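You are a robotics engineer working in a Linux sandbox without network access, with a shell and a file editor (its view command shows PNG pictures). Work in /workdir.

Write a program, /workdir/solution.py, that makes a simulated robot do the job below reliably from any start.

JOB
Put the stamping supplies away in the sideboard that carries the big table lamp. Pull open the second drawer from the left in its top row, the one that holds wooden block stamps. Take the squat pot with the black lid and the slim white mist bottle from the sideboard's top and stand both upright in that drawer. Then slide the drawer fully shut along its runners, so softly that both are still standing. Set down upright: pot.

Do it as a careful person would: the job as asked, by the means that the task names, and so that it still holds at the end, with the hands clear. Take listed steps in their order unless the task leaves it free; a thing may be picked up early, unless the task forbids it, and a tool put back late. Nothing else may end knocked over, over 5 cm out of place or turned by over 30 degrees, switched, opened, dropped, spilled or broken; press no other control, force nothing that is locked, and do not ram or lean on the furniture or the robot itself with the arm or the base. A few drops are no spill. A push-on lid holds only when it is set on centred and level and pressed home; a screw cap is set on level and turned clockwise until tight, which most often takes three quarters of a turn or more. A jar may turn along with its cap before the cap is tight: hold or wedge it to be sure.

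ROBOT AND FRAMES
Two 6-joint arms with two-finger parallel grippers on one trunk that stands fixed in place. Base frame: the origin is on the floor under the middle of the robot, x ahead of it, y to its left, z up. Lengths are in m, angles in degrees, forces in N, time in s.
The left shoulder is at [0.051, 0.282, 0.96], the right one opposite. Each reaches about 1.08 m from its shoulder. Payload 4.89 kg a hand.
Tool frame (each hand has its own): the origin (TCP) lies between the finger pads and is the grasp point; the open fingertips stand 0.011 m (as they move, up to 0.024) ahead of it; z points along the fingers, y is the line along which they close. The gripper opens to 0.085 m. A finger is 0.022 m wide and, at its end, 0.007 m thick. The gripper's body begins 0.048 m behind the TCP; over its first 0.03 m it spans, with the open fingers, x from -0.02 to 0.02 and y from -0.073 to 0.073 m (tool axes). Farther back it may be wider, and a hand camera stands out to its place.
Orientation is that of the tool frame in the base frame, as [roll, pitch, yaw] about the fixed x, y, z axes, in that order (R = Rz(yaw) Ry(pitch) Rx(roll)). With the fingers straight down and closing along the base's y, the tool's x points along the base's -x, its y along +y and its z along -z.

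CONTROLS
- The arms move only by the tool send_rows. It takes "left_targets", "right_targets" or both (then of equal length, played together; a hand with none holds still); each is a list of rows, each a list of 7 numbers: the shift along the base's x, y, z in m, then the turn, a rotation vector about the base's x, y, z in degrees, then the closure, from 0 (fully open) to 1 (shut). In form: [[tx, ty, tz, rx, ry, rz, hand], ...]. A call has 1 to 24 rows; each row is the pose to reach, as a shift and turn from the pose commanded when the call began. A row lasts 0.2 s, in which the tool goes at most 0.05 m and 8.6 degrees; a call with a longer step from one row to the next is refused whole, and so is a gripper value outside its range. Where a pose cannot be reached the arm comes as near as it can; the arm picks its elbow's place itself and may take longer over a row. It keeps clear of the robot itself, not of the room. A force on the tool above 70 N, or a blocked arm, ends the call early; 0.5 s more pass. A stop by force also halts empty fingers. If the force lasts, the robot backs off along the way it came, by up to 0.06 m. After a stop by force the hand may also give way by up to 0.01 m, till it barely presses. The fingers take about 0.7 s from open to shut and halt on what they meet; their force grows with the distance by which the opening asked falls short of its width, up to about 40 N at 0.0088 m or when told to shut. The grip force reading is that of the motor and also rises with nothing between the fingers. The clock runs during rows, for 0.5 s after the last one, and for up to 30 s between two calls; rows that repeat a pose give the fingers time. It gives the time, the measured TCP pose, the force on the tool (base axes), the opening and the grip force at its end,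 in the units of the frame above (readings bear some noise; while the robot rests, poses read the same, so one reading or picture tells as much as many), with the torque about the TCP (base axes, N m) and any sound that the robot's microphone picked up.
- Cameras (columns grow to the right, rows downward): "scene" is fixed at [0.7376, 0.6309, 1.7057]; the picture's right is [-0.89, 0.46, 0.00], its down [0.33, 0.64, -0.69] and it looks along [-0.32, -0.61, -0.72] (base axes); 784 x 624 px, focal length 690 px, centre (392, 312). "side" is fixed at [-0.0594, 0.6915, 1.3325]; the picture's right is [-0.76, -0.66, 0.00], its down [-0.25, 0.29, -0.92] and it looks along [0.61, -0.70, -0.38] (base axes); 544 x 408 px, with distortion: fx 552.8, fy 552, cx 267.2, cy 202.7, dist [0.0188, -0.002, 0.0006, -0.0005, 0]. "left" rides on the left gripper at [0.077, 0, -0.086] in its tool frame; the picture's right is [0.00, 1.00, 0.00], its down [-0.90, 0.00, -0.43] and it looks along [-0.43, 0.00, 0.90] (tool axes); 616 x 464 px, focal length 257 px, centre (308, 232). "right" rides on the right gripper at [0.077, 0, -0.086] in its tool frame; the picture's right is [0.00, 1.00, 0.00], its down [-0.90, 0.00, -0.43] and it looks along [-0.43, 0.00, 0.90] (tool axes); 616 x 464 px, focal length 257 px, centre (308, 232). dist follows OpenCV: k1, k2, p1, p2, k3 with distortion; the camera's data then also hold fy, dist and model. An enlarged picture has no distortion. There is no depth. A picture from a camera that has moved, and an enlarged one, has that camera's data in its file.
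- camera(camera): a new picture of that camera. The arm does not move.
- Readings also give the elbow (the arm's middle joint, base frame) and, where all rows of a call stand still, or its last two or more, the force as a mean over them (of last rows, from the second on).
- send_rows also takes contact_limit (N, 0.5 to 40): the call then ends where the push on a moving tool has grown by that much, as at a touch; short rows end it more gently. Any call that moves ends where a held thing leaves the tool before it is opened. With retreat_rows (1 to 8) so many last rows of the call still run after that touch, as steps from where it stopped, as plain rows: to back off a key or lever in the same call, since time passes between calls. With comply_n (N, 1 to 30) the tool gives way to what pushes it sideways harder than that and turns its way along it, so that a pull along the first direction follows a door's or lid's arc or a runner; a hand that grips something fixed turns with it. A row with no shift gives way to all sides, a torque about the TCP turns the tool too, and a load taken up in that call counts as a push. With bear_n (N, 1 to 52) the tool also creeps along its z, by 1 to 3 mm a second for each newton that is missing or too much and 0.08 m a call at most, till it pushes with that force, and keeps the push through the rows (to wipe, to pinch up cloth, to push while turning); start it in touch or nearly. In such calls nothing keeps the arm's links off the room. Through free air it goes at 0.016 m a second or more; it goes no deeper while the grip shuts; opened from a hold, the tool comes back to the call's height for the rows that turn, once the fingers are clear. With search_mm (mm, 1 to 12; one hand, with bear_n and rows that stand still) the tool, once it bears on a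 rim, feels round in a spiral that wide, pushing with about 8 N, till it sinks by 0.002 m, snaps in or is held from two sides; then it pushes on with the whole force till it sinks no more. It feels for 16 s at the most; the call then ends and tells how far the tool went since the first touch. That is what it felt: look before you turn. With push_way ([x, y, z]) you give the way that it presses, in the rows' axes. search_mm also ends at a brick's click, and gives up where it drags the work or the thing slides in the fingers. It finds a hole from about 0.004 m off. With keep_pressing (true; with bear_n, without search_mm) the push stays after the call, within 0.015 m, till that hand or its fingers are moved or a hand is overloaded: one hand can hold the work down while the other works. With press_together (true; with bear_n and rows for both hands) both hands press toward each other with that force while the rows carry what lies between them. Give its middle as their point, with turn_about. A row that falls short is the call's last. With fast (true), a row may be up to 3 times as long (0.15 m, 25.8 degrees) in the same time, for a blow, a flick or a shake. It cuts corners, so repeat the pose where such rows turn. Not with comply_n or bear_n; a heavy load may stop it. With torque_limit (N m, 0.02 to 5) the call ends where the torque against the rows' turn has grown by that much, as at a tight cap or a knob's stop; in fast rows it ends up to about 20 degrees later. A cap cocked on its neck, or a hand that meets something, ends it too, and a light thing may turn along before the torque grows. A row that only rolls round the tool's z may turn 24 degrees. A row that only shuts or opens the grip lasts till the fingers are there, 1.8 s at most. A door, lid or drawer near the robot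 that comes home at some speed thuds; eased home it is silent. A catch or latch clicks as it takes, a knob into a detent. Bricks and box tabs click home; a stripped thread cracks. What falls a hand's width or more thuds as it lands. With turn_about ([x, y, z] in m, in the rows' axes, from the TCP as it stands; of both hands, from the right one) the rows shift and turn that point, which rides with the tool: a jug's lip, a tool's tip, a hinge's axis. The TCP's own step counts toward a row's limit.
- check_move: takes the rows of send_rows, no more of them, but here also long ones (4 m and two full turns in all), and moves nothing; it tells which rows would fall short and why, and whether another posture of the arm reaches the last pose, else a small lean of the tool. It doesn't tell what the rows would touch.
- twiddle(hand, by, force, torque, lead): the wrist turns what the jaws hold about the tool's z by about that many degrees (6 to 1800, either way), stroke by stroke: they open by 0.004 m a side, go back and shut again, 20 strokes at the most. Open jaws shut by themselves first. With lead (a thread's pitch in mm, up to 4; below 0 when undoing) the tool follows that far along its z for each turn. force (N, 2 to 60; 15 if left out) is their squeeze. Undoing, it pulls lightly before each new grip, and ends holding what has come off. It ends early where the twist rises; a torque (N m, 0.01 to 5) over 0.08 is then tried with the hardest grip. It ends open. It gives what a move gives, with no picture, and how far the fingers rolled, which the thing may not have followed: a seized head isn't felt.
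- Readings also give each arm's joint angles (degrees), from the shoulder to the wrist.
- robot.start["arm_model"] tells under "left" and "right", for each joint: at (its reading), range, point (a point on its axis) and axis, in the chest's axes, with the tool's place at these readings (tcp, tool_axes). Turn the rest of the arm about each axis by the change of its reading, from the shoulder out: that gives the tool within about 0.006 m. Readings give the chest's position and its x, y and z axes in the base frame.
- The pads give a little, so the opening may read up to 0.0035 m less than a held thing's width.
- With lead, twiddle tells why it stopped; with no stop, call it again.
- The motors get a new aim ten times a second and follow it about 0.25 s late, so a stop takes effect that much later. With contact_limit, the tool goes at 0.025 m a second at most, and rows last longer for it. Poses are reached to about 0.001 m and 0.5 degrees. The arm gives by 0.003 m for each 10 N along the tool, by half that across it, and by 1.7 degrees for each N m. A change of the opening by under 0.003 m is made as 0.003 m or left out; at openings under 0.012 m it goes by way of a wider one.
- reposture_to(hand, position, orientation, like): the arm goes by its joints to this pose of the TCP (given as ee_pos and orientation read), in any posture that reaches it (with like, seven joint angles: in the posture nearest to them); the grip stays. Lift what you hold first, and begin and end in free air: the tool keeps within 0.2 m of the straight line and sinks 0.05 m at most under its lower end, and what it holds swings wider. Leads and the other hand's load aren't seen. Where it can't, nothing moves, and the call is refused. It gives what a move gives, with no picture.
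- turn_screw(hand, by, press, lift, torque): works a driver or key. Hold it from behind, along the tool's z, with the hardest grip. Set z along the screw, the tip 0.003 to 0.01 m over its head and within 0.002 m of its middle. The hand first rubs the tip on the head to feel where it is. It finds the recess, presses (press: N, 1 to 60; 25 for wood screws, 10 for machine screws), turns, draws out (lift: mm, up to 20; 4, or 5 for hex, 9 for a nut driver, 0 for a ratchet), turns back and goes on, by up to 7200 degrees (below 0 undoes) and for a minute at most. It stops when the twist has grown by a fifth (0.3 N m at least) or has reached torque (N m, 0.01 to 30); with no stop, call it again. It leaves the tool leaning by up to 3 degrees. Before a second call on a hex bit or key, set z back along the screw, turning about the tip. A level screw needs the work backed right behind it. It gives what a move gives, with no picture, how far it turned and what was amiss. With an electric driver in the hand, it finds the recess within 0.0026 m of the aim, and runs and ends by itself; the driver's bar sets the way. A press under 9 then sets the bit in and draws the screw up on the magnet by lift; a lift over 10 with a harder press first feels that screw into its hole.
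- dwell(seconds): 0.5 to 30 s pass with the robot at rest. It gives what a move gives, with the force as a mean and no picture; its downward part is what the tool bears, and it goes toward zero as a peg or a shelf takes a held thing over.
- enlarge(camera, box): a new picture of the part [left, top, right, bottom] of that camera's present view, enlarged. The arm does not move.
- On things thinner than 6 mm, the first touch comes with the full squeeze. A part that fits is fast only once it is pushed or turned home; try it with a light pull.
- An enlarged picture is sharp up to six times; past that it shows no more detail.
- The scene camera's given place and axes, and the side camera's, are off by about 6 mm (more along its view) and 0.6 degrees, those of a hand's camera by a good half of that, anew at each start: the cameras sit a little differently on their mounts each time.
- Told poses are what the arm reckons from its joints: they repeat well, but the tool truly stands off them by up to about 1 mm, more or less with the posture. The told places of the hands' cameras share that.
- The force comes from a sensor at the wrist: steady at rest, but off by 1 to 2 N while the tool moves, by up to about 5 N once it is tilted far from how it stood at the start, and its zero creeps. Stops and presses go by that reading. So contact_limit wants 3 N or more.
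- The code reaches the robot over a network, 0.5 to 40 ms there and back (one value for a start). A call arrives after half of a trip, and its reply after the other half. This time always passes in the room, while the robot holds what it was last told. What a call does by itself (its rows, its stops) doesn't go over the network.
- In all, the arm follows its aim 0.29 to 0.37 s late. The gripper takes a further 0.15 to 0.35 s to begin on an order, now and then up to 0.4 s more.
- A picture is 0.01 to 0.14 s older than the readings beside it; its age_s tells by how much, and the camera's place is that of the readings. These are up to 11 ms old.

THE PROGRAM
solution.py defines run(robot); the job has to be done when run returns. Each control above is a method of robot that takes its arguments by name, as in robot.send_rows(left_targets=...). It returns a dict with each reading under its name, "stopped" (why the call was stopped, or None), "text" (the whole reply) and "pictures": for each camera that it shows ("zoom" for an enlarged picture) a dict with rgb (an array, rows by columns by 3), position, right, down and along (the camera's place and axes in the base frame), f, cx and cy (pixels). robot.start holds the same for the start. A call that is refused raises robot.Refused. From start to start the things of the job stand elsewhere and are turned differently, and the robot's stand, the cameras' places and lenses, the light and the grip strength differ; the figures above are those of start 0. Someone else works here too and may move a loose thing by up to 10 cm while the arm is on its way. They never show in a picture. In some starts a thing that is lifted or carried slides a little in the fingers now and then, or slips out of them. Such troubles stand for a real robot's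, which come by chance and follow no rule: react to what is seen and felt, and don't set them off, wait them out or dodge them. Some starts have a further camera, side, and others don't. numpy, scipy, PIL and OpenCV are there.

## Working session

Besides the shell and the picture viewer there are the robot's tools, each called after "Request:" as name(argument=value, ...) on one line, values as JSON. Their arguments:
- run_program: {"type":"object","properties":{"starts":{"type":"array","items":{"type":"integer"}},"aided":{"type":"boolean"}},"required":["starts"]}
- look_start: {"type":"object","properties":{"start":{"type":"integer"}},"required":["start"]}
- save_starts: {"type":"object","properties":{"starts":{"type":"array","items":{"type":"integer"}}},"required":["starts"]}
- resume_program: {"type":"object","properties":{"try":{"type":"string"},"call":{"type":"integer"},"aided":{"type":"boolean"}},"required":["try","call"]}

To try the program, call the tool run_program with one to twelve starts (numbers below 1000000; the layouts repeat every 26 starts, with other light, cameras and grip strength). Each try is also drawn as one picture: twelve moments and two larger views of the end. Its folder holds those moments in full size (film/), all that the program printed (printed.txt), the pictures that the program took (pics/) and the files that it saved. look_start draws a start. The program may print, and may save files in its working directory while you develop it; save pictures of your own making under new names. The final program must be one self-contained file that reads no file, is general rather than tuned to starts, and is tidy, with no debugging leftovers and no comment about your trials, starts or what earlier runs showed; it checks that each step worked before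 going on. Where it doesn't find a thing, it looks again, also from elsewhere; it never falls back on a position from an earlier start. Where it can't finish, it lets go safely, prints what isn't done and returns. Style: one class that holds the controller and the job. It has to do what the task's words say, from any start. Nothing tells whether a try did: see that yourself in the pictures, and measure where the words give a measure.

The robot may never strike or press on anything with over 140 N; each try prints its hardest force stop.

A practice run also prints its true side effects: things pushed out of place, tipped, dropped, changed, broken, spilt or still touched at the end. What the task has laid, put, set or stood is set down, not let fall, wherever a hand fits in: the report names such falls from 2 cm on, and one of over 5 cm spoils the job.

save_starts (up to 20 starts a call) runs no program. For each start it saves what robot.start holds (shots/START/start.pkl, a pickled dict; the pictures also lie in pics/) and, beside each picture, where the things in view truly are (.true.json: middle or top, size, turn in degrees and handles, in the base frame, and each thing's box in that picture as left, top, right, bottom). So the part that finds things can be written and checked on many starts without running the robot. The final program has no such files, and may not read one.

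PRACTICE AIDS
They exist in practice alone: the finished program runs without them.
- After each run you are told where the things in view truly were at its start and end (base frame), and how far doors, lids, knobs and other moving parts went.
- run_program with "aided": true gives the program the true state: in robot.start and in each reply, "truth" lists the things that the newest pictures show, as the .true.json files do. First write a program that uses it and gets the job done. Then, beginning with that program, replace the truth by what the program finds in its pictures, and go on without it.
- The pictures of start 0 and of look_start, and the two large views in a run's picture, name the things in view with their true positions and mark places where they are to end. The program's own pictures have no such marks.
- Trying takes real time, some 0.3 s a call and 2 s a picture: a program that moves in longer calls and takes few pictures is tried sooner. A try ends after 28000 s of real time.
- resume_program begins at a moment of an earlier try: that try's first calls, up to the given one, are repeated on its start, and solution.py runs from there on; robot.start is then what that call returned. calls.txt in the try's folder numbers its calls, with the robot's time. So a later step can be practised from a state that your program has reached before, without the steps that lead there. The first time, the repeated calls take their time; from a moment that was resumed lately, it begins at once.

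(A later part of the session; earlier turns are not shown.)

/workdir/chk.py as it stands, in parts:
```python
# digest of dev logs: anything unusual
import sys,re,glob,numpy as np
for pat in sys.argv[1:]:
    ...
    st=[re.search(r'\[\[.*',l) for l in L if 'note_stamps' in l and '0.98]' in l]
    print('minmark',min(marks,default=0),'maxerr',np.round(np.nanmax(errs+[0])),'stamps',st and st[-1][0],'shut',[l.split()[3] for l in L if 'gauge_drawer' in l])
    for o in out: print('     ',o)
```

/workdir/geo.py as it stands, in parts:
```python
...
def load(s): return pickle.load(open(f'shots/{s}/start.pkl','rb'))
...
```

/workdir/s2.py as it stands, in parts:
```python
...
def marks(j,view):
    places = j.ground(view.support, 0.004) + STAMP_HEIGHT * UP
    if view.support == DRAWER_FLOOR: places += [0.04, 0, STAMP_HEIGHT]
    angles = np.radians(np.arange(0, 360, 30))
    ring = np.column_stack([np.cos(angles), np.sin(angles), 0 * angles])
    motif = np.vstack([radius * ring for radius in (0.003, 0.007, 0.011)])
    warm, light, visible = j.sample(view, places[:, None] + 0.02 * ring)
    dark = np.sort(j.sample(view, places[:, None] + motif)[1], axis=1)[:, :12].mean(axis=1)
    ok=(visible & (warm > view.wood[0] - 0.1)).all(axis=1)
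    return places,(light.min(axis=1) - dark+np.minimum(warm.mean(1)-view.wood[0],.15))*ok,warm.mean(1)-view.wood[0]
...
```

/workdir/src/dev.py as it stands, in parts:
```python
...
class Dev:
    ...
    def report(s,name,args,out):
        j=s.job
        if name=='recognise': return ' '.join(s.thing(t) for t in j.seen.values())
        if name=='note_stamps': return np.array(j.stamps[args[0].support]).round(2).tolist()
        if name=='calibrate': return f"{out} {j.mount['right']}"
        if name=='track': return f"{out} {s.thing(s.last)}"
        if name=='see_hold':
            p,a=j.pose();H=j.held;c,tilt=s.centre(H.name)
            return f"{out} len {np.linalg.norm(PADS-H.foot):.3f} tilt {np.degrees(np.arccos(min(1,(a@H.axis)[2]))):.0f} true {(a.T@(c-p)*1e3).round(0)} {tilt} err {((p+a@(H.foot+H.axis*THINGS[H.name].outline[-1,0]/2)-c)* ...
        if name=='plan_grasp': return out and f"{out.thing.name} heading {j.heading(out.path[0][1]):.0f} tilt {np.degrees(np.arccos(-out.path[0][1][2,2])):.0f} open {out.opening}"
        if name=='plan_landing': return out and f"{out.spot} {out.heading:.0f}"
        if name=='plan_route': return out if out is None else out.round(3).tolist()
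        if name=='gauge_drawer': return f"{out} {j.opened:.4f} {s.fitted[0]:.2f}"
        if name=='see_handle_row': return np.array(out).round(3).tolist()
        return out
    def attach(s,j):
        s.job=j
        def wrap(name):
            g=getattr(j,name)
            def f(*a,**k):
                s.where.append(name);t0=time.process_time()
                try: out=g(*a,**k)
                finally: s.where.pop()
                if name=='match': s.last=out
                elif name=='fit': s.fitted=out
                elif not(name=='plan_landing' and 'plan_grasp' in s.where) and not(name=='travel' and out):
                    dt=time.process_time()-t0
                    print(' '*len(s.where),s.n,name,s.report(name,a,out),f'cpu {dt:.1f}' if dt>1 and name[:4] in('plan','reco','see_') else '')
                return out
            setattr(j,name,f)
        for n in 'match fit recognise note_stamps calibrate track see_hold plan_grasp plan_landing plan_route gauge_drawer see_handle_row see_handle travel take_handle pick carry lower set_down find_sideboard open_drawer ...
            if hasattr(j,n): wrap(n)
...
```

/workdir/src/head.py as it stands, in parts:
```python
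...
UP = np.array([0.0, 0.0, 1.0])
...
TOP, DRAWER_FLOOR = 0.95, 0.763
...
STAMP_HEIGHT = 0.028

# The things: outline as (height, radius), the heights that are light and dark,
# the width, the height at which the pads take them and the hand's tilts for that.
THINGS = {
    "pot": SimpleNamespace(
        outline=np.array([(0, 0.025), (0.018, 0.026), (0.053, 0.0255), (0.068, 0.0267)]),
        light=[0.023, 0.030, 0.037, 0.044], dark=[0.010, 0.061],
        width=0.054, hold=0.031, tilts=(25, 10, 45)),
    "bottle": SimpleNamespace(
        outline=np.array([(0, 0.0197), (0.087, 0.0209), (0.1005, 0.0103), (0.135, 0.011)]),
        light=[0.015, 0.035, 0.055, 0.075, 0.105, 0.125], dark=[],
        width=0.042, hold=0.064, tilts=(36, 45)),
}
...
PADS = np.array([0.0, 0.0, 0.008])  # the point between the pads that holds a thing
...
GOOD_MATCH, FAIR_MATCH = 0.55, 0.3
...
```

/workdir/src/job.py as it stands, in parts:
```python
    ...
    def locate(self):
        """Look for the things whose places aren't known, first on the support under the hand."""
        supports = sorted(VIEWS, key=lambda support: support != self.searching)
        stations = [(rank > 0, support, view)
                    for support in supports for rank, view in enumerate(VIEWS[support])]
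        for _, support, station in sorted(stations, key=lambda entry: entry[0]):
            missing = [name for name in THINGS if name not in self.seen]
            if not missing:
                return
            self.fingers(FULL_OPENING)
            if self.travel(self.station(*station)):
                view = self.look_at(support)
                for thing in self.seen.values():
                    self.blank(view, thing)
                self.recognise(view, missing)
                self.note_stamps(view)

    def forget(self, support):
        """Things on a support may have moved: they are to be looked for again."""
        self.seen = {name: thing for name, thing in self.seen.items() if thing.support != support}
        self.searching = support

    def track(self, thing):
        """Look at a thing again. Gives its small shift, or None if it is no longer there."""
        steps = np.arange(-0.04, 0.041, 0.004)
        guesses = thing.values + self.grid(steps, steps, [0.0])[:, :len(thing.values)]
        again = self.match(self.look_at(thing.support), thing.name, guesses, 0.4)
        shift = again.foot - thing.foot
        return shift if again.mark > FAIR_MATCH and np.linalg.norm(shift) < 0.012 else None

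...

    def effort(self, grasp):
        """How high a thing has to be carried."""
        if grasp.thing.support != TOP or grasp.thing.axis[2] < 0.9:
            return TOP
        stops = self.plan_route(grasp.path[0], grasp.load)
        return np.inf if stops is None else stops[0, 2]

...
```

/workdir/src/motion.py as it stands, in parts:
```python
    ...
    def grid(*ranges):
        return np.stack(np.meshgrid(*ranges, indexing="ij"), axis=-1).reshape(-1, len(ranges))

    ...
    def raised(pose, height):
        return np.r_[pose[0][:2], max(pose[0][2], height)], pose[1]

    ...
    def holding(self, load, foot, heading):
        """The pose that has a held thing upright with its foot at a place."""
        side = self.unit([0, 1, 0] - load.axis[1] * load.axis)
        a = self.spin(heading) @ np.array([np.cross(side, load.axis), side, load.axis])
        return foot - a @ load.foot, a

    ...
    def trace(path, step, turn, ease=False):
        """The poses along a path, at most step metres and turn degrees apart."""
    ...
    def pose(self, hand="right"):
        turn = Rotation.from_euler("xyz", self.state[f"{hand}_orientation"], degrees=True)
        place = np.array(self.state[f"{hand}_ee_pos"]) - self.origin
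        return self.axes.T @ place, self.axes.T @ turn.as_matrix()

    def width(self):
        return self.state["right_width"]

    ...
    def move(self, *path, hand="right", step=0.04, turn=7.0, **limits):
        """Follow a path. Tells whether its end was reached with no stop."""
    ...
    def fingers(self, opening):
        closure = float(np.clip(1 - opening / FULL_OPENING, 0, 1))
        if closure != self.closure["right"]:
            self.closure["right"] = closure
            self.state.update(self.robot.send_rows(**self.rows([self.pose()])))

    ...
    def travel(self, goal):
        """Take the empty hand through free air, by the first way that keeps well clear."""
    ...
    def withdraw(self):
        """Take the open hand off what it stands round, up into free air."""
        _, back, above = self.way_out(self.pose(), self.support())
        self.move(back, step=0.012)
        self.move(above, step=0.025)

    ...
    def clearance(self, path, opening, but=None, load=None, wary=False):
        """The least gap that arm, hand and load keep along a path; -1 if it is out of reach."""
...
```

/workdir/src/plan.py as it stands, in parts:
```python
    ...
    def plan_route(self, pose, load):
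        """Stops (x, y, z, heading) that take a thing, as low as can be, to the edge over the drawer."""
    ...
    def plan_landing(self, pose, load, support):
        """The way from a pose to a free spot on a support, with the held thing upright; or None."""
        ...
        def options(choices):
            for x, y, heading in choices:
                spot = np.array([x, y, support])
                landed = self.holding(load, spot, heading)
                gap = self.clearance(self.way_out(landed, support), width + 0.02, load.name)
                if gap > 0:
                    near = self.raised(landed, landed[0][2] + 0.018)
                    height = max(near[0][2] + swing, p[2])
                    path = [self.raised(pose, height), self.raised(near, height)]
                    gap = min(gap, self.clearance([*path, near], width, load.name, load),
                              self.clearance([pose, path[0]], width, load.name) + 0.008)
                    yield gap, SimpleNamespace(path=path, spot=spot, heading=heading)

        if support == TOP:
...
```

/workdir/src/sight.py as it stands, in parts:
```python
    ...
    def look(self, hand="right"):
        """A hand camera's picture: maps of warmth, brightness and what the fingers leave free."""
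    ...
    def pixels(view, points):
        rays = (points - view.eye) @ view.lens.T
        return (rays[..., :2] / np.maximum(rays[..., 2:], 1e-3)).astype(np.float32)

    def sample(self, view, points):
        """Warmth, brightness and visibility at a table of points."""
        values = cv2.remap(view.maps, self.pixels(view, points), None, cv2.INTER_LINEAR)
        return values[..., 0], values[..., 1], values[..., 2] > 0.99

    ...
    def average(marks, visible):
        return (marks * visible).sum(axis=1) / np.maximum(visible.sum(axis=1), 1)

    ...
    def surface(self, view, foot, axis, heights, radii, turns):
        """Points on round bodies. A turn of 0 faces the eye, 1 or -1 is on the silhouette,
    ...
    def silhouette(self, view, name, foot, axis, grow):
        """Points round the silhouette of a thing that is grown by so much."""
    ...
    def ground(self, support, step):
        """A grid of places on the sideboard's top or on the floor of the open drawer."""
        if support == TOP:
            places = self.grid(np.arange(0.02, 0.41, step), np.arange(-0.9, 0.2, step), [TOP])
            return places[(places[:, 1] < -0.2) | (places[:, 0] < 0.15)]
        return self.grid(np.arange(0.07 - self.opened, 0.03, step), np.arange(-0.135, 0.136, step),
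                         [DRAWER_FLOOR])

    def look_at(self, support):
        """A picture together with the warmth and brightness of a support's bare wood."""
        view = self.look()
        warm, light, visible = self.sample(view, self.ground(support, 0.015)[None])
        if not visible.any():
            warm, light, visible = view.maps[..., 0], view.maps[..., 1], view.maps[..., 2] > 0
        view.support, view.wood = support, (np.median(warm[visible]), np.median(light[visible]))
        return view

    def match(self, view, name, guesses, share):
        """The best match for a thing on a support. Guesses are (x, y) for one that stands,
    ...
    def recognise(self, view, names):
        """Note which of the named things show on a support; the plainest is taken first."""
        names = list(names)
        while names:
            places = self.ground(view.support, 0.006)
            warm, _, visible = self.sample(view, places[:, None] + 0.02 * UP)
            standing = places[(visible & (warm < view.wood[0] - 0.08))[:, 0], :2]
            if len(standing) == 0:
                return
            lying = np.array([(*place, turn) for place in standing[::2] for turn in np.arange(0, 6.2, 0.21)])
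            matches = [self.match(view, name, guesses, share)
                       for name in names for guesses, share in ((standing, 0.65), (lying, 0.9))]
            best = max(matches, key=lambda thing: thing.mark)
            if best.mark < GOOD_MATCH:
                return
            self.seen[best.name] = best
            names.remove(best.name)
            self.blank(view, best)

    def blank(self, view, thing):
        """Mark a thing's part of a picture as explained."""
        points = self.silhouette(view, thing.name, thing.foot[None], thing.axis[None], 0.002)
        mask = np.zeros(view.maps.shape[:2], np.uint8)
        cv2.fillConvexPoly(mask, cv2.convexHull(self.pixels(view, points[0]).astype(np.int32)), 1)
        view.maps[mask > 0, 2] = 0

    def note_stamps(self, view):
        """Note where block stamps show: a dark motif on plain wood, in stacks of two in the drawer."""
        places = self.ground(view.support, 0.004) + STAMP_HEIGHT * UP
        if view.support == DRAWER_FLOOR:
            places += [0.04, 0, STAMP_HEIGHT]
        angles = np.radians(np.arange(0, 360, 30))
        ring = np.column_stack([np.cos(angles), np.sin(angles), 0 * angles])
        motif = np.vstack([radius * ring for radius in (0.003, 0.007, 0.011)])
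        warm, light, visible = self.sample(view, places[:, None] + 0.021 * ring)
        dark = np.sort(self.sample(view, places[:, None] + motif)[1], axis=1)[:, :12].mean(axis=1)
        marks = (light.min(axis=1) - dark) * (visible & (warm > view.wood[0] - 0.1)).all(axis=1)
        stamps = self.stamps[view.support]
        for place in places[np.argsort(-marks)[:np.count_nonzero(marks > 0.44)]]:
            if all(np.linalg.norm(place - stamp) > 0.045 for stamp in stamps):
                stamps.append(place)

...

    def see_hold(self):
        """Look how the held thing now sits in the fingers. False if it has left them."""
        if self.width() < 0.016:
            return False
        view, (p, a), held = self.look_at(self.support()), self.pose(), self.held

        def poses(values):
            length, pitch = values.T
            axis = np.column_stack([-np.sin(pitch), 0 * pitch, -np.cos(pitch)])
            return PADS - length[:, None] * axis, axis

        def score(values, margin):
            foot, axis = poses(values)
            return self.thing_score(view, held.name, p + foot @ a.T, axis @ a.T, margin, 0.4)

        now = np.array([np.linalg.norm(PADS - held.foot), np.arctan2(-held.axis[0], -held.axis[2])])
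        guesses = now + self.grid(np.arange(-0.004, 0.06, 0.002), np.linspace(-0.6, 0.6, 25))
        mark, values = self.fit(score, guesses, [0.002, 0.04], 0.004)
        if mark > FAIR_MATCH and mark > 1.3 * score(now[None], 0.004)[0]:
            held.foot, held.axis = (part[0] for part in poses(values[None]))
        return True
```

```bash
cd /workdir && python3 - <<'EOF'
s=open('/workdir/src/sight.py').read()
i=s.index('    def see_hold(self):')
s=s[:i]+'''    def edge_score(self, view, name, foot, axis):
        """How sharply a close thing's sides, foot and bands show at each foot and axis."""
        heights, radii = THINGS[name].outline.T
        along, sides = self.grid(np.arange(0.004, heights[-1], 0.003), [-1, 1]).T
        bands, turns = self.grid([0, *THINGS[name].bands], np.linspace(-0.75, 0.75, 11)).T
        outline = partial(np.interp, xp=heights, fp=radii)
        inner, outer = (
            self.sample(view, self.surface(view, foot, axis, np.r_[along, bands - grow],
                                           np.r_[outline(along) + grow, outline(bands)], np.r_[sides, turns]))
            for grow in (-0.0014, 0.0014))
        sloped = np.abs(outline(along + 0.002) - outline(along - 0.002)) > 0.001
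        weights = np.r_[1 + 2 * sloped, np.full(len(bands), 2)]
        step = np.hypot((inner[0] - outer[0]) / 0.2, (inner[1] - outer[1]) / 0.6)
        return self.average(np.tanh(step), (inner[2] & outer[2]) * weights)

    def see_hold(self, way, shifts, tips=()):
        """Look how the held thing sits in the fingers: shifted along a way, perhaps tipped."""
        view, (p, a), held = self.look(), self.pose(), self.held
        shifts, tips = self.grid(shifts, [0, *tips]).T
        turns = Rotation.from_rotvec(np.outer(tips, [0, 1, 0]), degrees=True)
        foot = PADS + turns.apply(held.foot - PADS + np.outer(shifts, a.T @ way))
        axis = turns.apply(held.axis)
        marks = self.edge_score(view, held.name, p + foot @ a.T, axis @ a.T) * np.where(tips, 0.85, 1)
        if marks.max() > FAIR_MATCH:
            held.foot, held.axis = foot[marks.argmax()], axis[marks.argmax()]
'''
s=s.replace('''places[:, None] + 0.021 * ring)''','''places[:, None] + 0.02 * ring)''')
s=s.replace('''        marks = (light.min(axis=1) - dark) * (visible & (warm > view.wood[0] - 0.1)).all(axis=1)
''','''        marks = light.min(axis=1) - dark + np.minimum(warm.mean(axis=1) - view.wood[0], 0.15)
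        marks *= (visible & (warm > view.wood[0] - 0.1)).all(axis=1)
''').replace('marks > 0.44','marks > 0.52')
s=s.replace('''        view.support, view.wood = support, (np.median(warm[visible]), np.median(light[visible]))
''','''        view.support, view.wood = support, (np.median(warm[visible]), np.median(light[visible]))
''')
open('/workdir/src/sight.py','w').write(s)

s=open('/workdir/src/head.py').read()
s=s.replace("dark=[0.010, 0.061],\n","dark=[0.011, 0.061], bands=[0.0065, 0.018, 0.055],\n").replace("dark=[],\n","dark=[], bands=[],\n")
s=s.replace("# The things: outline as (height, radius), the heights that are light and dark,\n# the width,","# The things: outline as (height, radius), the heights that are light, dark and where bands meet,\n# the width,")
open('/workdir/src/head.py','w').write(s)

s=open('/workdir/src/job.py').read()
a=s.index('    def track(self');b=s.index('    def effort(self')
s=s[:a]+'''    def track(self, view, thing):
        """A thing's small shift from its noted place, or None if it is no longer there."""
        steps = np.arange(-0.04, 0.041, 0.004)
        guesses = thing.values + self.grid(steps, steps, [0.0])[:, :len(thing.values)]
        again = self.match(view, thing.name, guesses, 0.4)
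        shift = again.foot - thing.foot
        return shift if again.mark > FAIR_MATCH and np.linalg.norm(shift) < 0.012 else None

    def pick(self, grasp):
        """Come down round a thing, looking all the way, and shut the fingers on it."""
        thing, (goal, back, above) = grasp.thing, grasp.path
        self.fingers(grasp.opening)
        if not self.travel(above):
            return False
        for index, (p, a) in enumerate([*self.trace([above, back], 0.04, 90), goal]):
            view = self.look_at(thing.support)
            shift = self.track(view, thing)
            if index == 0:
                self.note_stamps(view)
            if shift is None or not self.move((p + shift, a), step=0.005, contact_limit=5):
                self.withdraw()
                return False
        self.fingers(0)
        if abs(self.width() - THINGS[thing.name].width) > 0.008:
            self.release()
            return False
        self.held = grasp.load
        self.see_hold(np.cross(a[:, 1], UP), np.arange(-0.008, 0.0081, 0.001))
        self.seen.pop(thing.name)
        self.placed.discard(thing.name)
        return True

    def holds(self):
        return self.width() > 0.016

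    def check_hold(self):
        """Look whether the held thing has slid or tipped. False if it has left the fingers."""
        if self.holds():
            self.see_hold(-UP, np.arange(-0.006, 0.06, 0.001), [*range(-36, -11, 3), *range(12, 37, 3)])
        return self.holds()

    def release(self):
        self.fingers((THINGS[self.held.name].width if self.held else self.width()) + 0.02)
        self.held = None
        self.withdraw()

    def carry(self, stops):
        """Take the held thing over the top in short legs. False once it has shifted in the fingers."""
        foot, axis = self.held.foot, self.held.axis
        path = [self.holding(self.held, stop[:3], stop[3]) for stop in stops]
        for leg in self.trace([self.pose(), *path], 0.12, 45):
            if not (self.move(leg, step=0.016, turn=5) and self.check_hold()):
                return False
            if np.linalg.norm(self.held.foot - foot) > 0.012 or self.held.axis @ axis < 0.99:
                return False
        return True

    def lower(self, support):
        """Go straight down till the held thing is felt to stand."""
        for limit in (4, 6, 8):
            p, a = self.pose()
            height = (p + a @ self.held.foot)[2] - support
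            if not self.holds() or (height < 0.004 and self.state["stopped"]):
                return
            self.move((p - (height + 0.02) * UP, a), step=0.003, contact_limit=limit)

    def set_down(self, support):
        """Stand the held thing on a free spot of a support and let go. False if there is no way."""
        landing = self.plan_landing(self.pose(), self.held, support)
        if landing is None:
            return False
        if self.move(*landing.path, step=0.025, turn=7) and self.check_hold():
            p, a = self.holding(self.held, landing.spot, landing.heading)
            self.move((np.r_[p[:2], self.pose()[0][2]], a), step=0.01, contact_limit=4)
        self.lower(support)
        name, stands = self.held.name, self.holds()
        self.release()
        self.forget(DRAWER_FLOOR if stands and support == DRAWER_FLOOR else None if stands else support)
        if stands and support == TOP:
            self.seen[name] = SimpleNamespace(name=name, foot=landing.spot, axis=UP, support=TOP,
                                              values=landing.spot[:2], mark=1)
        elif stands:
            self.placed.add(name)
        return True

    def deliver(self, grasp):
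        """Take the held thing to the drawer. One that lay, or that shifts on the way, is
        first stood up, to be taken anew."""
        support = grasp.thing.support
        if support == TOP and grasp.thing.axis[2] > 0.9:
            stops = self.plan_route(self.pose(), self.held)
            if stops is not None and self.carry(stops):
                support = DRAWER_FLOOR
        if not (self.holds() and (self.set_down(support) or self.set_down(TOP))):
            self.let_go()
            self.forget(self.support())

    def let_go(self):
        """Put down what is held right where the hand is, and take the hand away."""
        if self.held:
            self.lower(self.support())
        self.release()

'''+s[b:]
s=s.replace('''                view = self.look_at(support)
                for thing in self.seen.values():
                    self.blank(view, thing)
                self.recognise(view, missing)
                self.note_stamps(view)
''','''                view = self.look_at(support)
                self.recognise(view, missing)
                self.note_stamps(view)
''')
open('/workdir/src/job.py','w').write(s)

s=open('/workdir/src/sight.py').read()
s=s.replace('''        names = list(names)
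        while names:
            places = self.ground(view.support, 0.006)
''','''        names = list(names)
        while names:
            self.blank(view)
            places = self.ground(view.support, 0.006)
''').replace('''            names.remove(best.name)
            self.blank(view, best)
''','''            names.remove(best.name)
''')
a=s.index('    def blank(self');b=s.index('    def note_stamps')
s=s[:a]+'''    def blank(self, view):
        """Mark the parts of a picture that show known things as explained."""
        mask = np.zeros(view.maps.shape[:2], np.uint8)
        for thing in self.seen.values():
            if thing.support == view.support:
                points = self.silhouette(view, thing.name, thing.foot[None], thing.axis[None], 0.002)[0]
                if ((points - view.eye) @ view.lens[2]).min() > 0.02:
                    cv2.fillConvexPoly(mask, cv2.convexHull(self.pixels(view, points).astype(np.int32)), 1)
        view.maps[mask > 0, 2] = 0

'''+s[b:]
s=s.replace('''        places = self.ground(view.support, 0.004) + STAMP_HEIGHT * UP
''','''        self.blank(view)
        places = self.ground(view.support, 0.004) + STAMP_HEIGHT * UP
''')
open('/workdir/src/sight.py','w').write(s)

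s=open('/workdir/src/plan.py').read()
s=s.replace('''                    near = self.raised(landed, landed[0][2] + 0.018)
                    height = max(near[0][2] + swing, p[2])
                    path = [self.raised(pose, height), self.raised(near, height)]
                    gap = min(gap, self.clearance([*path, near], width, load.name, load),
                              self.clearance([pose, path[0]], width, load.name) + 0.008)
''','''                    near = self.raised(landed, landed[0][2] + 0.018)
                    height = max(near[0][2] + swing, p[2])
                    path = [self.raised(pose, height), self.raised(near, height),
                            self.raised(near, min(height, landed[0][2] + 0.045))]
                    gap = min(gap, self.clearance([*path, near], width, load.name, load),
                              self.clearance([pose, path[0]], width, load.name) + 0.008)
''')
open('/workdir/src/plan.py','w').write(s)

s=open('/workdir/src/dev.py').read()
s=s.replace(''' fit {s.fitted[0]:.2f} {s.fitted[1]}"''',''' mark {s.edge.max():.2f}"''').replace("elif name=='fit': s.fitted=out","elif name=='fit': s.fitted=out\n                elif name=='edge_score': s.edge=out").replace("'match fit ","'match fit edge_score ")
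open('/workdir/src/dev.py','w').write(s)
s=open('/workdir/chk.py').read()
s=s.replace("    for o in out:","""    P=pickle.load(open(d+'/log.pkl','rb'));last={}
    for e in P[1:]:
        for t in e['truth'] or []:
            if 'centre' not in t or not re.search('pot|bottle',t['name']): continue
            c=np.array(t['centre']);H=e['job']['held'];held=H is not None and H.name in t['name']
            if held: last.pop(t['name'],0);continue
            if t['name'] in last and np.linalg.norm(c-last[t['name']][0])>.006: out.append(f"MOVED {t['name']} between {last[t['name']][1]} and {e['n']} by {(c-last[t['name']][0]).round(3)} tilt {t['tilt']} tcp dist {np.linalg.norm(c-e['state']['right_ee_pos']):.2f} {e['where']}")
            last[t['name']]=c,e['n']
    for o in out:""").replace("import sys,","import pickle,sys,").replace("    st=[re","    if len(sys.argv)>9: pass\n    st=[re").replace("'stamps',st and st[-1][0],","'stamps',st and st[-1][0].count('0.98]'),")
open('/workdir/chk.py','w').write(s)
EOF
./mk.sh
```

```text
1002 solution.py
```

Request:
run_program(starts=[6,7,8,11,12,13,15,16], aided=true)

```text
start 6: the program ran to its end; ended at 202 s after 140 calls; force stops 0; side effects: none; picture: runs/011_start6/film.png
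truly, at the start (base frame, m): lamp sideboard second upper drawer middle [0.71, 0.282, 0.813], slid to 0.0 (shut 0.0, open 0.26); primer pot middle [0.622, -0.149, 0.984], turned -167.0 degrees; ink mist bottle middle [0.936, -0.391, 1.017], turned -62.0 degrees; table lamp middle [0.79, 0.255, 1.162], turned -90.0 degrees; table lamp switch middle [0.789, 0.13, 1.01], turned to -12.0 degrees (shut -12.0, open 12.0); table lamp cord middle [0.77, 0.448, 0.964]
truly, at the end (base frame, m): lamp sideboard second upper drawer middle [0.71, 0.282, 0.813], slid to 0.0 (shut 0.0, open 0.26); primer pot middle [0.689, 0.381, 0.797], turned -77.0 degrees; ink mist bottle middle [0.688, 0.306, 0.83], turned 14.0 degrees; table lamp switch middle [0.789, 0.13, 1.01], turned to -12.0 degrees (shut -12.0, open 12.0); table lamp middle [0.79, 0.255, 1.162], turned -90.0 degrees; lamp sideboard third upper drawer middle [0.71, -0.08, 0.813], slid to 0.0 (shut 0.0, open 0.26); table lamp cord middle [0.77, 0.448, 0.964]; lamp sideboard second lower drawer middle [0.71, 0.282, 0.635], slid to 0.0 (shut 0.0, open 0.26)
truly, parts that move: lamp sideboard second upper drawer slides from 0 (shut) to 260 (open) mm: 0 at the start, 0 to 240.3 on the way, 0 at the end; table lamp switch turns from -12 (shut) to 12 (open) degrees: -12 at the start, -12 to -12 on the way, -12 at the end; lamp sideboard second lower drawer slides from 0 (shut) to 260 (open) mm: 0 at the start, 0 to 0 on the way, 0 at the end; lamp sideboard third upper drawer slides from 0 (shut) to 260 (open) mm: 0 at the start, 0 to 0 on the way, 0 at the end; lamp sideboard first upper drawer slides from 0 (shut) to 260 (open) mm: 0 at the start, 0 to 0 on the way, 0 at the end; lamp sideboard fourth upper drawer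 slides from 0 (shut) to 260 (open) mm: 0 at the start, 0 to 0 on the way, 0 at the end; lamp sideboard third lower drawer slides from 0 (shut) to 260 (open) mm: 0 at the start, 0 to 0 on the way, 0 at the end; lamp sideboard first lower drawer slides from 0 (shut) to 260 (open) mm: 0 at the start, 0 to 0 on the way, 0 at the end
The pot and the bottle stand in the drawer, and it is shut.

start 7: the program ran to its end; ended at 509 s after 417 calls; force stops 0; side effects: none; picture: runs/011_start7/film.png
truly, at the start (base frame, m): lamp sideboard second upper drawer middle [0.71, 0.282, 0.813], slid to 0.0 (shut 0.0, open 0.26); primer pot middle [0.682, -0.102, 0.984], turned 4.0 degrees; ink mist bottle middle [0.622, -0.382, 1.017], turned 128.0 degrees; table lamp middle [0.79, 0.255, 1.162], turned -90.0 degrees; table lamp switch middle [0.789, 0.13, 1.01], turned to -12.0 degrees (shut -12.0, open 12.0); table lamp cord middle [0.77, 0.448, 0.964]
truly, at the end (base frame, m): lamp sideboard second upper drawer middle [0.47, 0.282, 0.813], slid to 0.2396 (shut 0.0, open 0.26); primer pot middle [0.449, 0.292, 0.797], turned 90.0 degrees; lamp sideboard second upper drawer top [0.51, 0.282, 0.763], turned -90.0 degrees; ink mist bottle middle [0.618, 0.179, 1.018], turned 43.0 degrees; table lamp middle [0.79, 0.255, 1.162], turned -90.0 degrees; table lamp switch middle [0.789, 0.13, 1.01], turned to -12.0 degrees (shut -12.0, open 12.0); flower block stamp middle [0.58, 0.175, 0.805], turned -90.0 degrees; fern block stamp middle [0.58, 0.24, 0.805], turned -90.0 degrees; star block stamp middle [0.58, 0.32, 0.805], turned -90.0 degrees; table lamp cord middle [0.77, 0.448, 0.964]; flower block stamp middle [0.579, 0.244, 0.777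], turned -90.0 degrees; flower block stamp middle [0.581, 0.319, 0.777], turned -90.0 degrees; star block stamp middle [0.58, 0.39, 0.805], turned -90.0 degrees; star block stamp middle [0.58, 0.39, 0.777], turned -94.0 degrees; lamp sideboard third upper drawer middle [0.71, -0.08, 0.813], slid to 0.0 (shut 0.0, open 0.26); table lamp plug middle [0.83, 0.5, 0.985], turned -90.0 degrees
truly, parts that move: lamp sideboard second upper drawer slides from 0 (shut) to 260 (open) mm: 0 at the start, 0 to 239.6 on the way, 239.6 at the end; table lamp switch turns from -12 (shut) to 12 (open) degrees: -12 at the start, -12 to -12 on the way, -12 at the end; lamp sideboard second lower drawer slides from 0 (shut) to 260 (open) mm: 0 at the start, 0 to 0 on the way, 0 at the end; lamp sideboard third upper drawer slides from 0 (shut) to 260 (open) mm: 0 at the start, 0 to 0 on the way, 0 at the end; lamp sideboard first upper drawer slides from 0 (shut) to 260 (open) mm: 0 at the start, 0 to 0 on the way, 0 at the end; lamp sideboard fourth upper drawer slides from 0 (shut) to 260 (open) mm: 0 at the start, 0 to 0 on the way, 0 at the end; lamp sideboard third lower drawer slides from 0 (shut) to 260 (open) mm: 0 at the start, 0 to 0 on the way, 0 at the end; digit 1 key slides from 0 (shut) to 9 (open) mm: -0 at the start, -0 to -0 on the way, -0 at the end
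Not done: stand the pot and the bottle in the drawer; shut the drawer

start 8: the program ran to its end; ended at 244 s after 181 calls; force stops 0; side effects: none; picture: runs/011_start8/film.png
truly, at the start (base frame, m): lamp sideboard second upper drawer middle [0.71, 0.282, 0.813], slid to 0.0 (shut 0.0, open 0.26); primer pot middle [0.893, -0.334, 0.984], turned 120.0 degrees; ink mist bottle middle [0.744, -0.421, 1.017], turned 38.0 degrees; table lamp middle [0.79, 0.255, 1.162], turned -90.0 degrees; table lamp cord middle [0.77, 0.447, 0.964]
truly, at the end (base frame, m): lamp sideboard second upper drawer middle [0.71, 0.282, 0.813], slid to 0.0 (shut 0.0, open 0.26); primer pot middle [0.69, 0.38, 0.797], turned 160.0 degrees; ink mist bottle middle [0.689, 0.306, 0.83], turned 97.0 degrees; table lamp switch middle [0.789, 0.129, 1.01], turned to -12.0 degrees (shut -12.0, open 12.0); table lamp middle [0.79, 0.255, 1.162], turned -90.0 degrees; lamp sideboard third upper drawer middle [0.71, -0.081, 0.813], slid to 0.0 (shut 0.0, open 0.26); table lamp cord middle [0.77, 0.447, 0.964]; lamp sideboard second lower drawer middle [0.71, 0.282, 0.635], slid to 0.0 (shut 0.0, open 0.26)
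truly, parts that move: lamp sideboard second upper drawer slides from 0 (shut) to 260 (open) mm: 0 at the start, 0 to 240.3 on the way, 0 at the end; lamp sideboard second lower drawer slides from 0 (shut) to 260 (open) mm: 0 at the start, 0 to 0 on the way, 0 at the end; lamp sideboard third upper drawer slides from 0 (shut) to 260 (open) mm: 0 at the start, 0 to 0 on the way, 0 at the end; lamp sideboard first upper drawer slides from 0 (shut) to 260 (open) mm: 0 at the start, 0 to 0 on the way, 0 at the end; table lamp switch turns from -12 (shut) to 12 (open) degrees: -12 at the start, -12 to -12 on the way, -12 at the end; lamp sideboard fourth upper drawer slides from 0 (shut) to 260 (open) mm: 0 at the start, 0 to 0 on the way, 0 at the end; digit 1 key slides from 0 (shut) to 9 (open) mm: -0 at the start, -0 to -0 on the way, -0 at the end; digit 2 key slides from 0 (shut) to 9 (open) mm: -0 at the start, -0 to -0 on the way, -0 at the end
The pot and the bottle stand in the drawer, and it is shut.

start 11: the program ran to its end; ended at 185 s after 118 calls; force stops 0; side effects: none; picture: runs/011_start11/film.png
truly, at the start (base frame, m): lamp sideboard second upper drawer middle [0.71, 0.282, 0.813], slid to 0.0 (shut 0.0, open 0.26); primer pot middle [0.75, -0.116, 0.984], turned -118.0 degrees; ink mist bottle middle [0.833, -0.466, 1.017], turned 37.0 degrees; table lamp middle [0.79, 0.255, 1.162], turned -90.0 degrees; table lamp cord middle [0.77, 0.447, 0.964]; table lamp switch middle [0.789, 0.129, 1.01], turned to -12.0 degrees (shut -12.0, open 12.0); flower block stamp middle [0.88, -0.158, 0.964], turned -90.0 degrees; lamp sideboard third upper drawer middle [0.71, -0.081, 0.813], slid to 0.0 (shut 0.0, open 0.26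); flower block stamp middle [0.88, -0.058, 0.964], turned -90.0 degrees; clay ornament middle [0.76, 0.65, 1.036], turned -90.0 degrees
truly, at the end (base frame, m): lamp sideboard second upper drawer middle [0.71, 0.282, 0.813], slid to 0.0 (shut 0.0, open 0.26); primer pot middle [0.688, 0.384, 0.797], turned -28.0 degrees; ink mist bottle middle [0.688, 0.309, 0.83], turned 128.0 degrees; table lamp switch middle [0.789, 0.129, 1.01], turned to -12.0 degrees (shut -12.0, open 12.0); table lamp middle [0.79, 0.255, 1.162], turned -90.0 degrees; lamp sideboard third upper drawer middle [0.71, -0.081, 0.813], slid to 0.0 (shut 0.0, open 0.26); table lamp cord middle [0.77, 0.447, 0.964]; lamp sideboard second lower drawer middle [0.71, 0.282, 0.635], slid to 0.0 (shut 0.0, open 0.26)
truly, parts that move: lamp sideboard second upper drawer slides from 0 (shut) to 260 (open) mm: 0 at the start, 0 to 240.8 on the way, 0 at the end; table lamp switch turns from -12 (shut) to 12 (open) degrees: -12 at the start, -12 to -12 on the way, -12 at the end; lamp sideboard third upper drawer slides from 0 (shut) to 260 (open) mm: 0 at the start, 0 to 0 on the way, 0 at the end; lamp sideboard second lower drawer slides from 0 (shut) to 260 (open) mm: 0 at the start, 0 to 0 on the way, 0 at the end; lamp sideboard first upper drawer slides from 0 (shut) to 260 (open) mm: 0 at the start, 0 to 0 on the way, 0 at the end; lamp sideboard fourth upper drawer slides from 0 (shut) to 260 (open) mm: 0 at the start, 0 to 0 on the way, 0 at the end; lamp sideboard third lower drawer slides from 0 (shut) to 260 (open) mm: 0 at the start, 0 to 0 on the way, 0 at the end; lamp sideboard first lower drawer slides from 0 (shut) to 260 (open) mm: 0 at the start, 0 to 0 on the way, 0 at the end
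The pot and the bottle stand in the drawer, and it is shut.

start 12: the program ran to its end; ended at 210 s after 144 calls; force stops 0; side effects: none; picture: runs/011_start12/film.png
truly, at the start (base frame, m): lamp sideboard second upper drawer middle [0.66, 0.232, 0.813], slid to 0.0 (shut 0.0, open 0.26); primer pot middle [0.585, -0.409, 0.984], turned 75.0 degrees; ink mist bottle middle [0.872, -0.403, 1.017], turned -101.0 degrees; table lamp middle [0.74, 0.205, 1.162], turned -90.0 degrees; table lamp cord middle [0.72, 0.397, 0.964]; table lamp switch middle [0.739, 0.079, 1.01], turned to -12.0 degrees (shut -12.0, open 12.0); flower block stamp middle [0.83, -0.249, 0.964], turned -90.0 degrees; flower block stamp middle [0.83, -0.149, 0.964], turned -90.0 degrees; clay ornament middle [0.71, 0.6, 1.036], turned -90.0 degrees; lamp sideboard third upper drawer middle [0.66, -0.131, 0.813], slid to 0.0 (shut 0.0, open 0.26)
truly, at the end (base frame, m): lamp sideboard second upper drawer middle [0.66, 0.232, 0.813], slid to 0.0 (shut 0.0, open 0.26); primer pot middle [0.638, 0.334, 0.797], turned 176.0 degrees; ink mist bottle middle [0.637, 0.258, 0.83], turned -12.0 degrees; table lamp switch middle [0.739, 0.079, 1.01], turned to -12.0 degrees (shut -12.0, open 12.0); table lamp middle [0.74, 0.205, 1.162], turned -90.0 degrees; lamp sideboard third upper drawer middle [0.66, -0.131, 0.813], slid to 0.0 (shut 0.0, open 0.26); table lamp cord middle [0.72, 0.397, 0.964]; lamp sideboard second lower drawer middle [0.66, 0.232, 0.635], slid to 0.0 (shut 0.0, open 0.26)
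truly, parts that move: lamp sideboard second upper drawer slides from 0 (shut) to 260 (open) mm: 0 at the start, 0 to 239.8 on the way, 0 at the end; table lamp switch turns from -12 (shut) to 12 (open) degrees: -12 at the start, -12 to -12 on the way, -12 at the end; lamp sideboard third upper drawer slides from 0 (shut) to 260 (open) mm: 0 at the start, 0 to 0 on the way, 0 at the end; lamp sideboard second lower drawer slides from 0 (shut) to 260 (open) mm: 0 at the start, 0 to 0 on the way, 0 at the end; lamp sideboard first upper drawer slides from 0 (shut) to 260 (open) mm: 0 at the start, 0 to 0 on the way, 0 at the end; lamp sideboard fourth upper drawer slides from 0 (shut) to 260 (open) mm: 0 at the start, 0 to 0 on the way, 0 at the end; digit 1 key slides from 0 (shut) to 9 (open) mm: -0 at the start, -0 to -0 on the way, -0 at the end; letter q key slides from 0 (shut) to 9 (open) mm: -0 at the start, -0 to -0 on the way, -0 at the end
The pot and the bottle stand in the drawer, and it is shut.

start 13: the program ran to its end; ended at 193 s after 123 calls; force stops 0; side effects: none; picture: runs/011_start13/film.png
truly, at the start (base frame, m): lamp sideboard second upper drawer middle [0.71, 0.282, 0.813], slid to 0.0 (shut 0.0, open 0.26); primer pot middle [0.757, -0.54, 0.984], turned -12.0 degrees; ink mist bottle middle [0.609, -0.528, 1.017], turned 126.0 degrees; table lamp middle [0.79, 0.255, 1.162], turned -90.0 degrees; table lamp switch middle [0.789, 0.129, 1.01], turned to -12.0 degrees (shut -12.0, open 12.0); table lamp cord middle [0.77, 0.447, 0.964]
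truly, at the end (base frame, m): lamp sideboard second upper drawer middle [0.71, 0.282, 0.813], slid to 0.0 (shut 0.0, open 0.26); primer pot middle [0.688, 0.383, 0.797], turned 123.0 degrees; ink mist bottle middle [0.687, 0.307, 0.83], turned -144.0 degrees; table lamp switch middle [0.789, 0.129, 1.01], turned to -12.0 degrees (shut -12.0, open 12.0); table lamp middle [0.79, 0.255, 1.162], turned -90.0 degrees; lamp sideboard third upper drawer middle [0.71, -0.081, 0.813], slid to 0.0 (shut 0.0, open 0.26); table lamp cord middle [0.77, 0.447, 0.964]; lamp sideboard second lower drawer middle [0.71, 0.282, 0.635], slid to 0.0 (shut 0.0, open 0.26)
truly, parts that move: lamp sideboard second upper drawer slides from 0 (shut) to 260 (open) mm: 0 at the start, 0 to 239.5 on the way, 0 at the end; table lamp switch turns from -12 (shut) to 12 (open) degrees: -12 at the start, -12 to -12 on the way, -12 at the end; lamp sideboard second lower drawer slides from 0 (shut) to 260 (open) mm: 0 at the start, 0 to 0 on the way, 0 at the end; lamp sideboard third upper drawer slides from 0 (shut) to 260 (open) mm: 0 at the start, 0 to 0 on the way, 0 at the end; lamp sideboard first upper drawer slides from 0 (shut) to 260 (open) mm: 0 at the start, 0 to 0 on the way, 0 at the end; digit 1 key slides from 0 (shut) to 9 (open) mm: -0 at the start, -0 to -0 on the way, -0 at the end; digit 2 key slides from 0 (shut) to 9 (open) mm: -0 at the start, -0 to -0 on the way, -0 at the end; letter q key slides from 0 (shut) to 9 (open) mm: -0 at the start, -0 to -0 on the way, -0 at the end
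The pot and the bottle stand in the drawer, and it is shut.

start 15: the program ran to its end; ended at 188 s after 119 calls; force stops 0; side effects: none; picture: runs/011_start15/film.png
truly, at the start (base frame, m): lamp sideboard second upper drawer middle [0.71, 0.282, 0.813], slid to 0.0 (shut 0.0, open 0.26); primer pot middle [0.702, -0.158, 0.984], turned 151.0 degrees; ink mist bottle middle [0.616, -0.557, 1.017], turned 85.0 degrees; flower block stamp middle [0.88, -0.249, 0.964], turned -90.0 degrees; lamp sideboard third upper drawer middle [0.71, -0.08, 0.813], slid to 0.0 (shut 0.0, open 0.26); table lamp switch middle [0.789, 0.13, 1.01], turned to -12.0 degrees (shut -12.0, open 12.0); flower block stamp middle [0.88, -0.349, 0.964], turned -90.0 degrees
truly, at the end (base frame, m): lamp sideboard second upper drawer middle [0.71, 0.282, 0.813], slid to 0.0 (shut 0.0, open 0.26); primer pot middle [0.687, 0.381, 0.797], turned -113.0 degrees; ink mist bottle middle [0.687, 0.306, 0.83], turned 174.0 degrees; table lamp switch middle [0.789, 0.13, 1.01], turned to -12.0 degrees (shut -12.0, open 12.0); table lamp middle [0.79, 0.255, 1.162], turned -90.0 degrees; lamp sideboard third upper drawer middle [0.71, -0.08, 0.813], slid to 0.0 (shut 0.0, open 0.26); table lamp cord middle [0.77, 0.448, 0.964]; lamp sideboard second lower drawer middle [0.71, 0.282, 0.635], slid to 0.0 (shut 0.0, open 0.26)
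truly, parts that move: lamp sideboard second upper drawer slides from 0 (shut) to 260 (open) mm: 0 at the start, 0 to 239.4 on the way, 0 at the end; lamp sideboard third upper drawer slides from 0 (shut) to 260 (open) mm: 0 at the start, 0 to 0 on the way, 0 at the end; table lamp switch turns from -12 (shut) to 12 (open) degrees: -12 at the start, -12 to -12 on the way, -12 at the end; lamp sideboard second lower drawer slides from 0 (shut) to 260 (open) mm: 0 at the start, 0 to 0 on the way, 0 at the end; lamp sideboard first upper drawer slides from 0 (shut) to 260 (open) mm: 0 at the start, 0 to 0 on the way, 0 at the end; lamp sideboard fourth upper drawer slides from 0 (shut) to 260 (open) mm: 0 at the start, 0 to 0 on the way, 0 at the end; lamp sideboard third lower drawer slides from 0 (shut) to 260 (open) mm: 0 at the start, 0 to 0 on the way, 0 at the end; lamp sideboard first lower drawer slides from 0 (shut) to 260 (open) mm: 0 at the start, 0 to 0 on the way, 0 at the end
The pot and the bottle stand in the drawer, and it is shut.

start 16: the program ran to its end; ended at 184 s after 120 calls; force stops 0; side effects: none; picture: runs/011_start16/film.png
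truly, at the start (base frame, m): lamp sideboard second upper drawer middle [0.66, 0.232, 0.813], slid to 0.0 (shut 0.0, open 0.26); primer pot middle [0.662, -0.5, 0.984], turned -34.0 degrees; ink mist bottle middle [0.752, -0.402, 1.017], turned 175.0 degrees; table lamp middle [0.74, 0.205, 1.162], turned -90.0 degrees; table lamp switch middle [0.739, 0.079, 1.01], turned to -12.0 degrees (shut -12.0, open 12.0); flower block stamp middle [0.83, -0.354, 0.964], turned -90.0 degrees; lamp sideboard third upper drawer middle [0.66, -0.131, 0.813], slid to 0.0 (shut 0.0, open 0.26); table lamp cord middle [0.72, 0.397, 0.964]
truly, at the end (base frame, m): lamp sideboard second upper drawer middle [0.66, 0.232, 0.813], slid to 0.0 (shut 0.0, open 0.26); primer pot middle [0.64, 0.332, 0.797], turned 64.0 degrees; ink mist bottle middle [0.64, 0.257, 0.83], turned -102.0 degrees; table lamp switch middle [0.739, 0.079, 1.01], turned to -12.0 degrees (shut -12.0, open 12.0); table lamp middle [0.74, 0.205, 1.162], turned -90.0 degrees; lamp sideboard third upper drawer middle [0.66, -0.131, 0.813], slid to 0.0 (shut 0.0, open 0.26); table lamp cord middle [0.72, 0.397, 0.964]; lamp sideboard second lower drawer middle [0.66, 0.232, 0.635], slid to 0.0 (shut 0.0, open 0.26)
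truly, parts that move: lamp sideboard second upper drawer slides from 0 (shut) to 260 (open) mm: 0 at the start, 0 to 240.5 on the way, 0 at the end; table lamp switch turns from -12 (shut) to 12 (open) degrees: -12 at the start, -12 to -12 on the way, -12 at the end; lamp sideboard third upper drawer slides from 0 (shut) to 260 (open) mm: 0 at the start, 0 to 0 on the way, 0 at the end; lamp sideboard second lower drawer slides from 0 (shut) to 260 (open) mm: 0 at the start, 0 to 0 on the way, 0 at the end; lamp sideboard first upper drawer slides from 0 (shut) to 260 (open) mm: 0 at the start, 0 to 0 on the way, 0 at the end; digit 1 key slides from 0 (shut) to 9 (open) mm: -0 at the start, -0 to -0 on the way, -0 at the end; letter q key slides from 0 (shut) to 9 (open) mm: -0 at the start, -0 to -0 on the way, -0 at the end; digit 2 key slides from 0 (shut) to 9 (open) mm: -0 at the start, -0 to -0 on the way, -0 at the end
The pot and the bottle stand in the drawer, and it is shut.
```

```bash
cd /workdir && python3 chk.py 011 | cut -c1-200; cat > sh.sh <<'EOF'
#!/bin/bash
awk -v a=$2 -v b=$3 '{n=($1=="#")?$2:$1} n>=a&&n<=b' /workdir/runs/$1/log.txt | sed -E 's/ q \[[^]]*\]//; s/stopped in row ([0-9]+) \(right hand\): the force on the tool changed.*/TOUCH \1/' | cut -c1-${4:-190}
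EOF
chmod +x sh.sh
```

```text
011_start6: minmark 0.69 maxerr 4.0 stamps 4 shut ['0.2393', '0.2397', '-0.0004']
      78 see_hold None len 0.085 tilt 12 true [-1. -1. 28.] 1 err [-9. -0. -1.] mark 0.63
      78 carry False
      80 see_hold None len 0.085 tilt 0 true [-2. -0. 28.] 11 err [-10.  -1.  -0.] mark 0.70
      98 see_hold None len 0.064 tilt 1 true [-4. -0.  6.] 0 err [-1. -0. -0.] mark 0.81
      MOVED primer pot between 128 and 139 by [0.24 0.   0.  ] tilt 0 tcp dist 0.24 ['shut_drawer', 'gauge_drawer', 'see_handle']
      MOVED ink mist bottle between 128 and 139 by [0.24 0.   0.  ] tilt 0 tcp dist 0.19 ['shut_drawer', 'gauge_drawer', 'see_handle']
011_start7: minmark 0.65 maxerr 5.0 stamps 3 shut ['0.2398']
      52 see_hold None len 0.031 tilt 0 true [-3.  1.  7.] 1 err [ 1. -2.  1.] mark 0.86
      70 track None bottle [ 0.055 -0.666  0.95 ] up 1.0 mark 0.76 err [-9. -3.  1.] tilt 0;
      72 pick False
      87 see_hold None len 0.064 tilt 0 true [-6.  0.  8.] 0 err [-1. -1.  0.] mark 0.73
      99 plan_landing None
      99 set_down False
      123 plan_landing None
      123 set_down False
      147 plan_landing None
      147 set_down False
      167 see_hold None len 0.064 tilt 0 true [ 0. -0.  3.] 0 err [-0.  0. -1.] mark 0.83
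      171 plan_landing None
      171 set_down False
      195 plan_landing None
      195 set_down False
      219 plan_landing None
      219 set_down False
      243 plan_landing None
      243 set_down False
      263 see_hold None len 0.064 tilt 0 true [-7. -0.  8.] 0 err [-0.  0. -1.] mark 0.77
      267 plan_landing None
      267 set_down False
      287 see_hold None len 0.064 tilt 0 true [-4.  0.  7.] 0 err [-0. -1. -0.] mark 0.78
      291 plan_landing None
      291 set_down False
      308 track None bottle [ 0.054 -0.109  0.95 ] up 1.0 mark 0.69 err [-8. -9. -0.] tilt 0;
      310 pick False
      334 see_hold None len 0.064 tilt 0 true [-0.  0.  3.] 0 err [ 0. -0. -1.] mark 0.77
      338 plan_landing None
      338 set_down False
      362 plan_landing None
      362 set_down False
      382 see_hold None len 0.064 tilt 0 true [-3.  0.  6.] 0 err [-1. -0.  0.] mark 0.78
      386 plan_landing None
      386 set_down False
      406 see_hold None len 0.064 tilt 0 true [-7.  0.  8.] 0 err [-0. -0. -0.] mark 0.71
      410 plan_landing None
      410 set_down False
      Not done: stand the pot and the bottle in the drawer; shut the drawer
011_start8: minmark 0.81 maxerr 4.0 stamps 2 shut ['0.2401', '0.2405', '-0.0002']
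      35 track None pot [ 0.289 -0.578  0.95 ] up 1.0 mark 0.91 err [2. 2. 0.] tilt 0;
      37 pick False
      58 see_hold None len 0.052 tilt 0 true [ 9. -0. 24.] 0 err [0. 1. 0.] mark 0.82
      58 carry False
      80 see_hold None len 0.031 tilt 0 true [ 1. -1.  5.] 0 err [-0.  1.  1.] mark 0.78
      84 see_hold None len 0.047 tilt 0 true [ 6. -1. 24.] 0 err [-3. -1.  4.] mark 0.78
      84 carry False
      108 see_hold None len 0.031 tilt 0 true [2. 0. 3.] 0 err [ 2.  2. -1.] mark 0.77
      139 see_hold None len 0.064 tilt 0 true [-4. -1.  6.] 0 err [ 1.  2. -1.] mark 0.91
      MOVED primer pot between 33 and 35 by [-0.048  0.037  0.   ] tilt 0 tcp dist 0.10 ['stow_things', 'pick']
      MOVED primer pot between 35 and 40 by [-0.027  0.021  0.   ] tilt 0 tcp dist 0.39 ['stow_things']
      MOVED primer pot between 169 and 180 by [0.241 0.    0.   ] tilt 0 tcp dist 0.24 ['shut_drawer', 'gauge_drawer', 'see_handle']
      MOVED ink mist bottle between 169 and 180 by [0.24 0.   0.  ] tilt 0 tcp dist 0.19 ['shut_drawer', 'gauge_drawer', 'see_handle']
011_start11: minmark 0.69 maxerr 7.0 stamps 3 shut ['0.2383', '0.2392', '-0.0016']
      76 see_hold None len 0.064 tilt 0 true [-8. -0.  9.] 0 err [-2. -0. -0.] mark 0.70
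      MOVED primer pot between 106 and 117 by [0.24 0.   0.  ] tilt 0 tcp dist 0.24 ['shut_drawer', 'gauge_drawer', 'see_handle']
      MOVED ink mist bottle between 106 and 117 by [0.241 0.    0.   ] tilt 0 tcp dist 0.19 ['shut_drawer', 'gauge_drawer', 'see_handle']
011_start12: minmark 0.71 maxerr 4.0 stamps 3 shut ['0.2397', '0.2402', '0.0001']
      44 carry False
      66 see_hold None len 0.031 tilt 0 true [-2. -0.  6.] 0 err [-2. -0.  0.] mark 0.71
      102 see_hold None len 0.064 tilt 0 true [-5. -0.  7.] 0 err [-1.  0. -0.] mark 0.61
      # 137 t 201.8 r 24 [-0.0026 -0.0029  0.863 ] F [1.5, -4.5, 0.9] w 0.0115 ['heard: thud', "stopped in row 22 (right hand): the force on the tool changed by as much as was asked; the commanded pos
      MOVED primer pot between 132 and 143 by [0.24 0.   0.  ] tilt 0 tcp dist 0.24 ['shut_drawer', 'gauge_drawer', 'see_handle']
      MOVED ink mist bottle between 132 and 143 by [0.24 0.   0.  ] tilt 0 tcp dist 0.19 ['shut_drawer', 'gauge_drawer', 'see_handle']
011_start13: minmark 0.71 maxerr 4.0 stamps 2 shut ['0.2403', '0.2400', '0.0006']
      MOVED primer pot between 111 and 122 by [0.24 0.   0.  ] tilt 0 tcp dist 0.24 ['shut_drawer', 'gauge_drawer', 'see_handle']
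      MOVED ink mist bottle between 111 and 122 by [0.239 0.    0.   ] tilt 0 tcp dist 0.19 ['shut_drawer', 'gauge_drawer', 'see_handle']
011_start15: minmark 0.75 maxerr 4.0 stamps 2 shut ['0.2407', '0.2395', '-0.0004']
      MOVED primer pot between 107 and 118 by [0.239 0.    0.   ] tilt 0 tcp dist 0.24 ['shut_drawer', 'gauge_drawer', 'see_handle']
      MOVED ink mist bottle between 107 and 118 by [0.239 0.    0.   ] tilt 0 tcp dist 0.19 ['shut_drawer', 'gauge_drawer', 'see_handle']
011_start16: minmark 0.78 maxerr 4.0 stamps 2 shut ['0.2404', '0.2411', '0.0012']
      80 see_hold None len 0.064 tilt 0 true [-3. -0.  5.] 0 err [-0.  0. -1.] mark 0.70
      94 see_hold None len 0.067 tilt 0 true [-0. -1.  8.] 1 err [-1.  0.  0.] mark 0.54
      MOVED primer pot between 108 and 119 by [ 0.241 -0.001  0.   ] tilt 0 tcp dist 0.24 ['shut_drawer', 'gauge_drawer', 'see_handle']
      MOVED ink mist bottle between 108 and 119 by [ 0.24  -0.001  0.   ] tilt 0 tcp dist 0.19 ['shut_drawer', 'gauge_drawer', 'see_handle']
```

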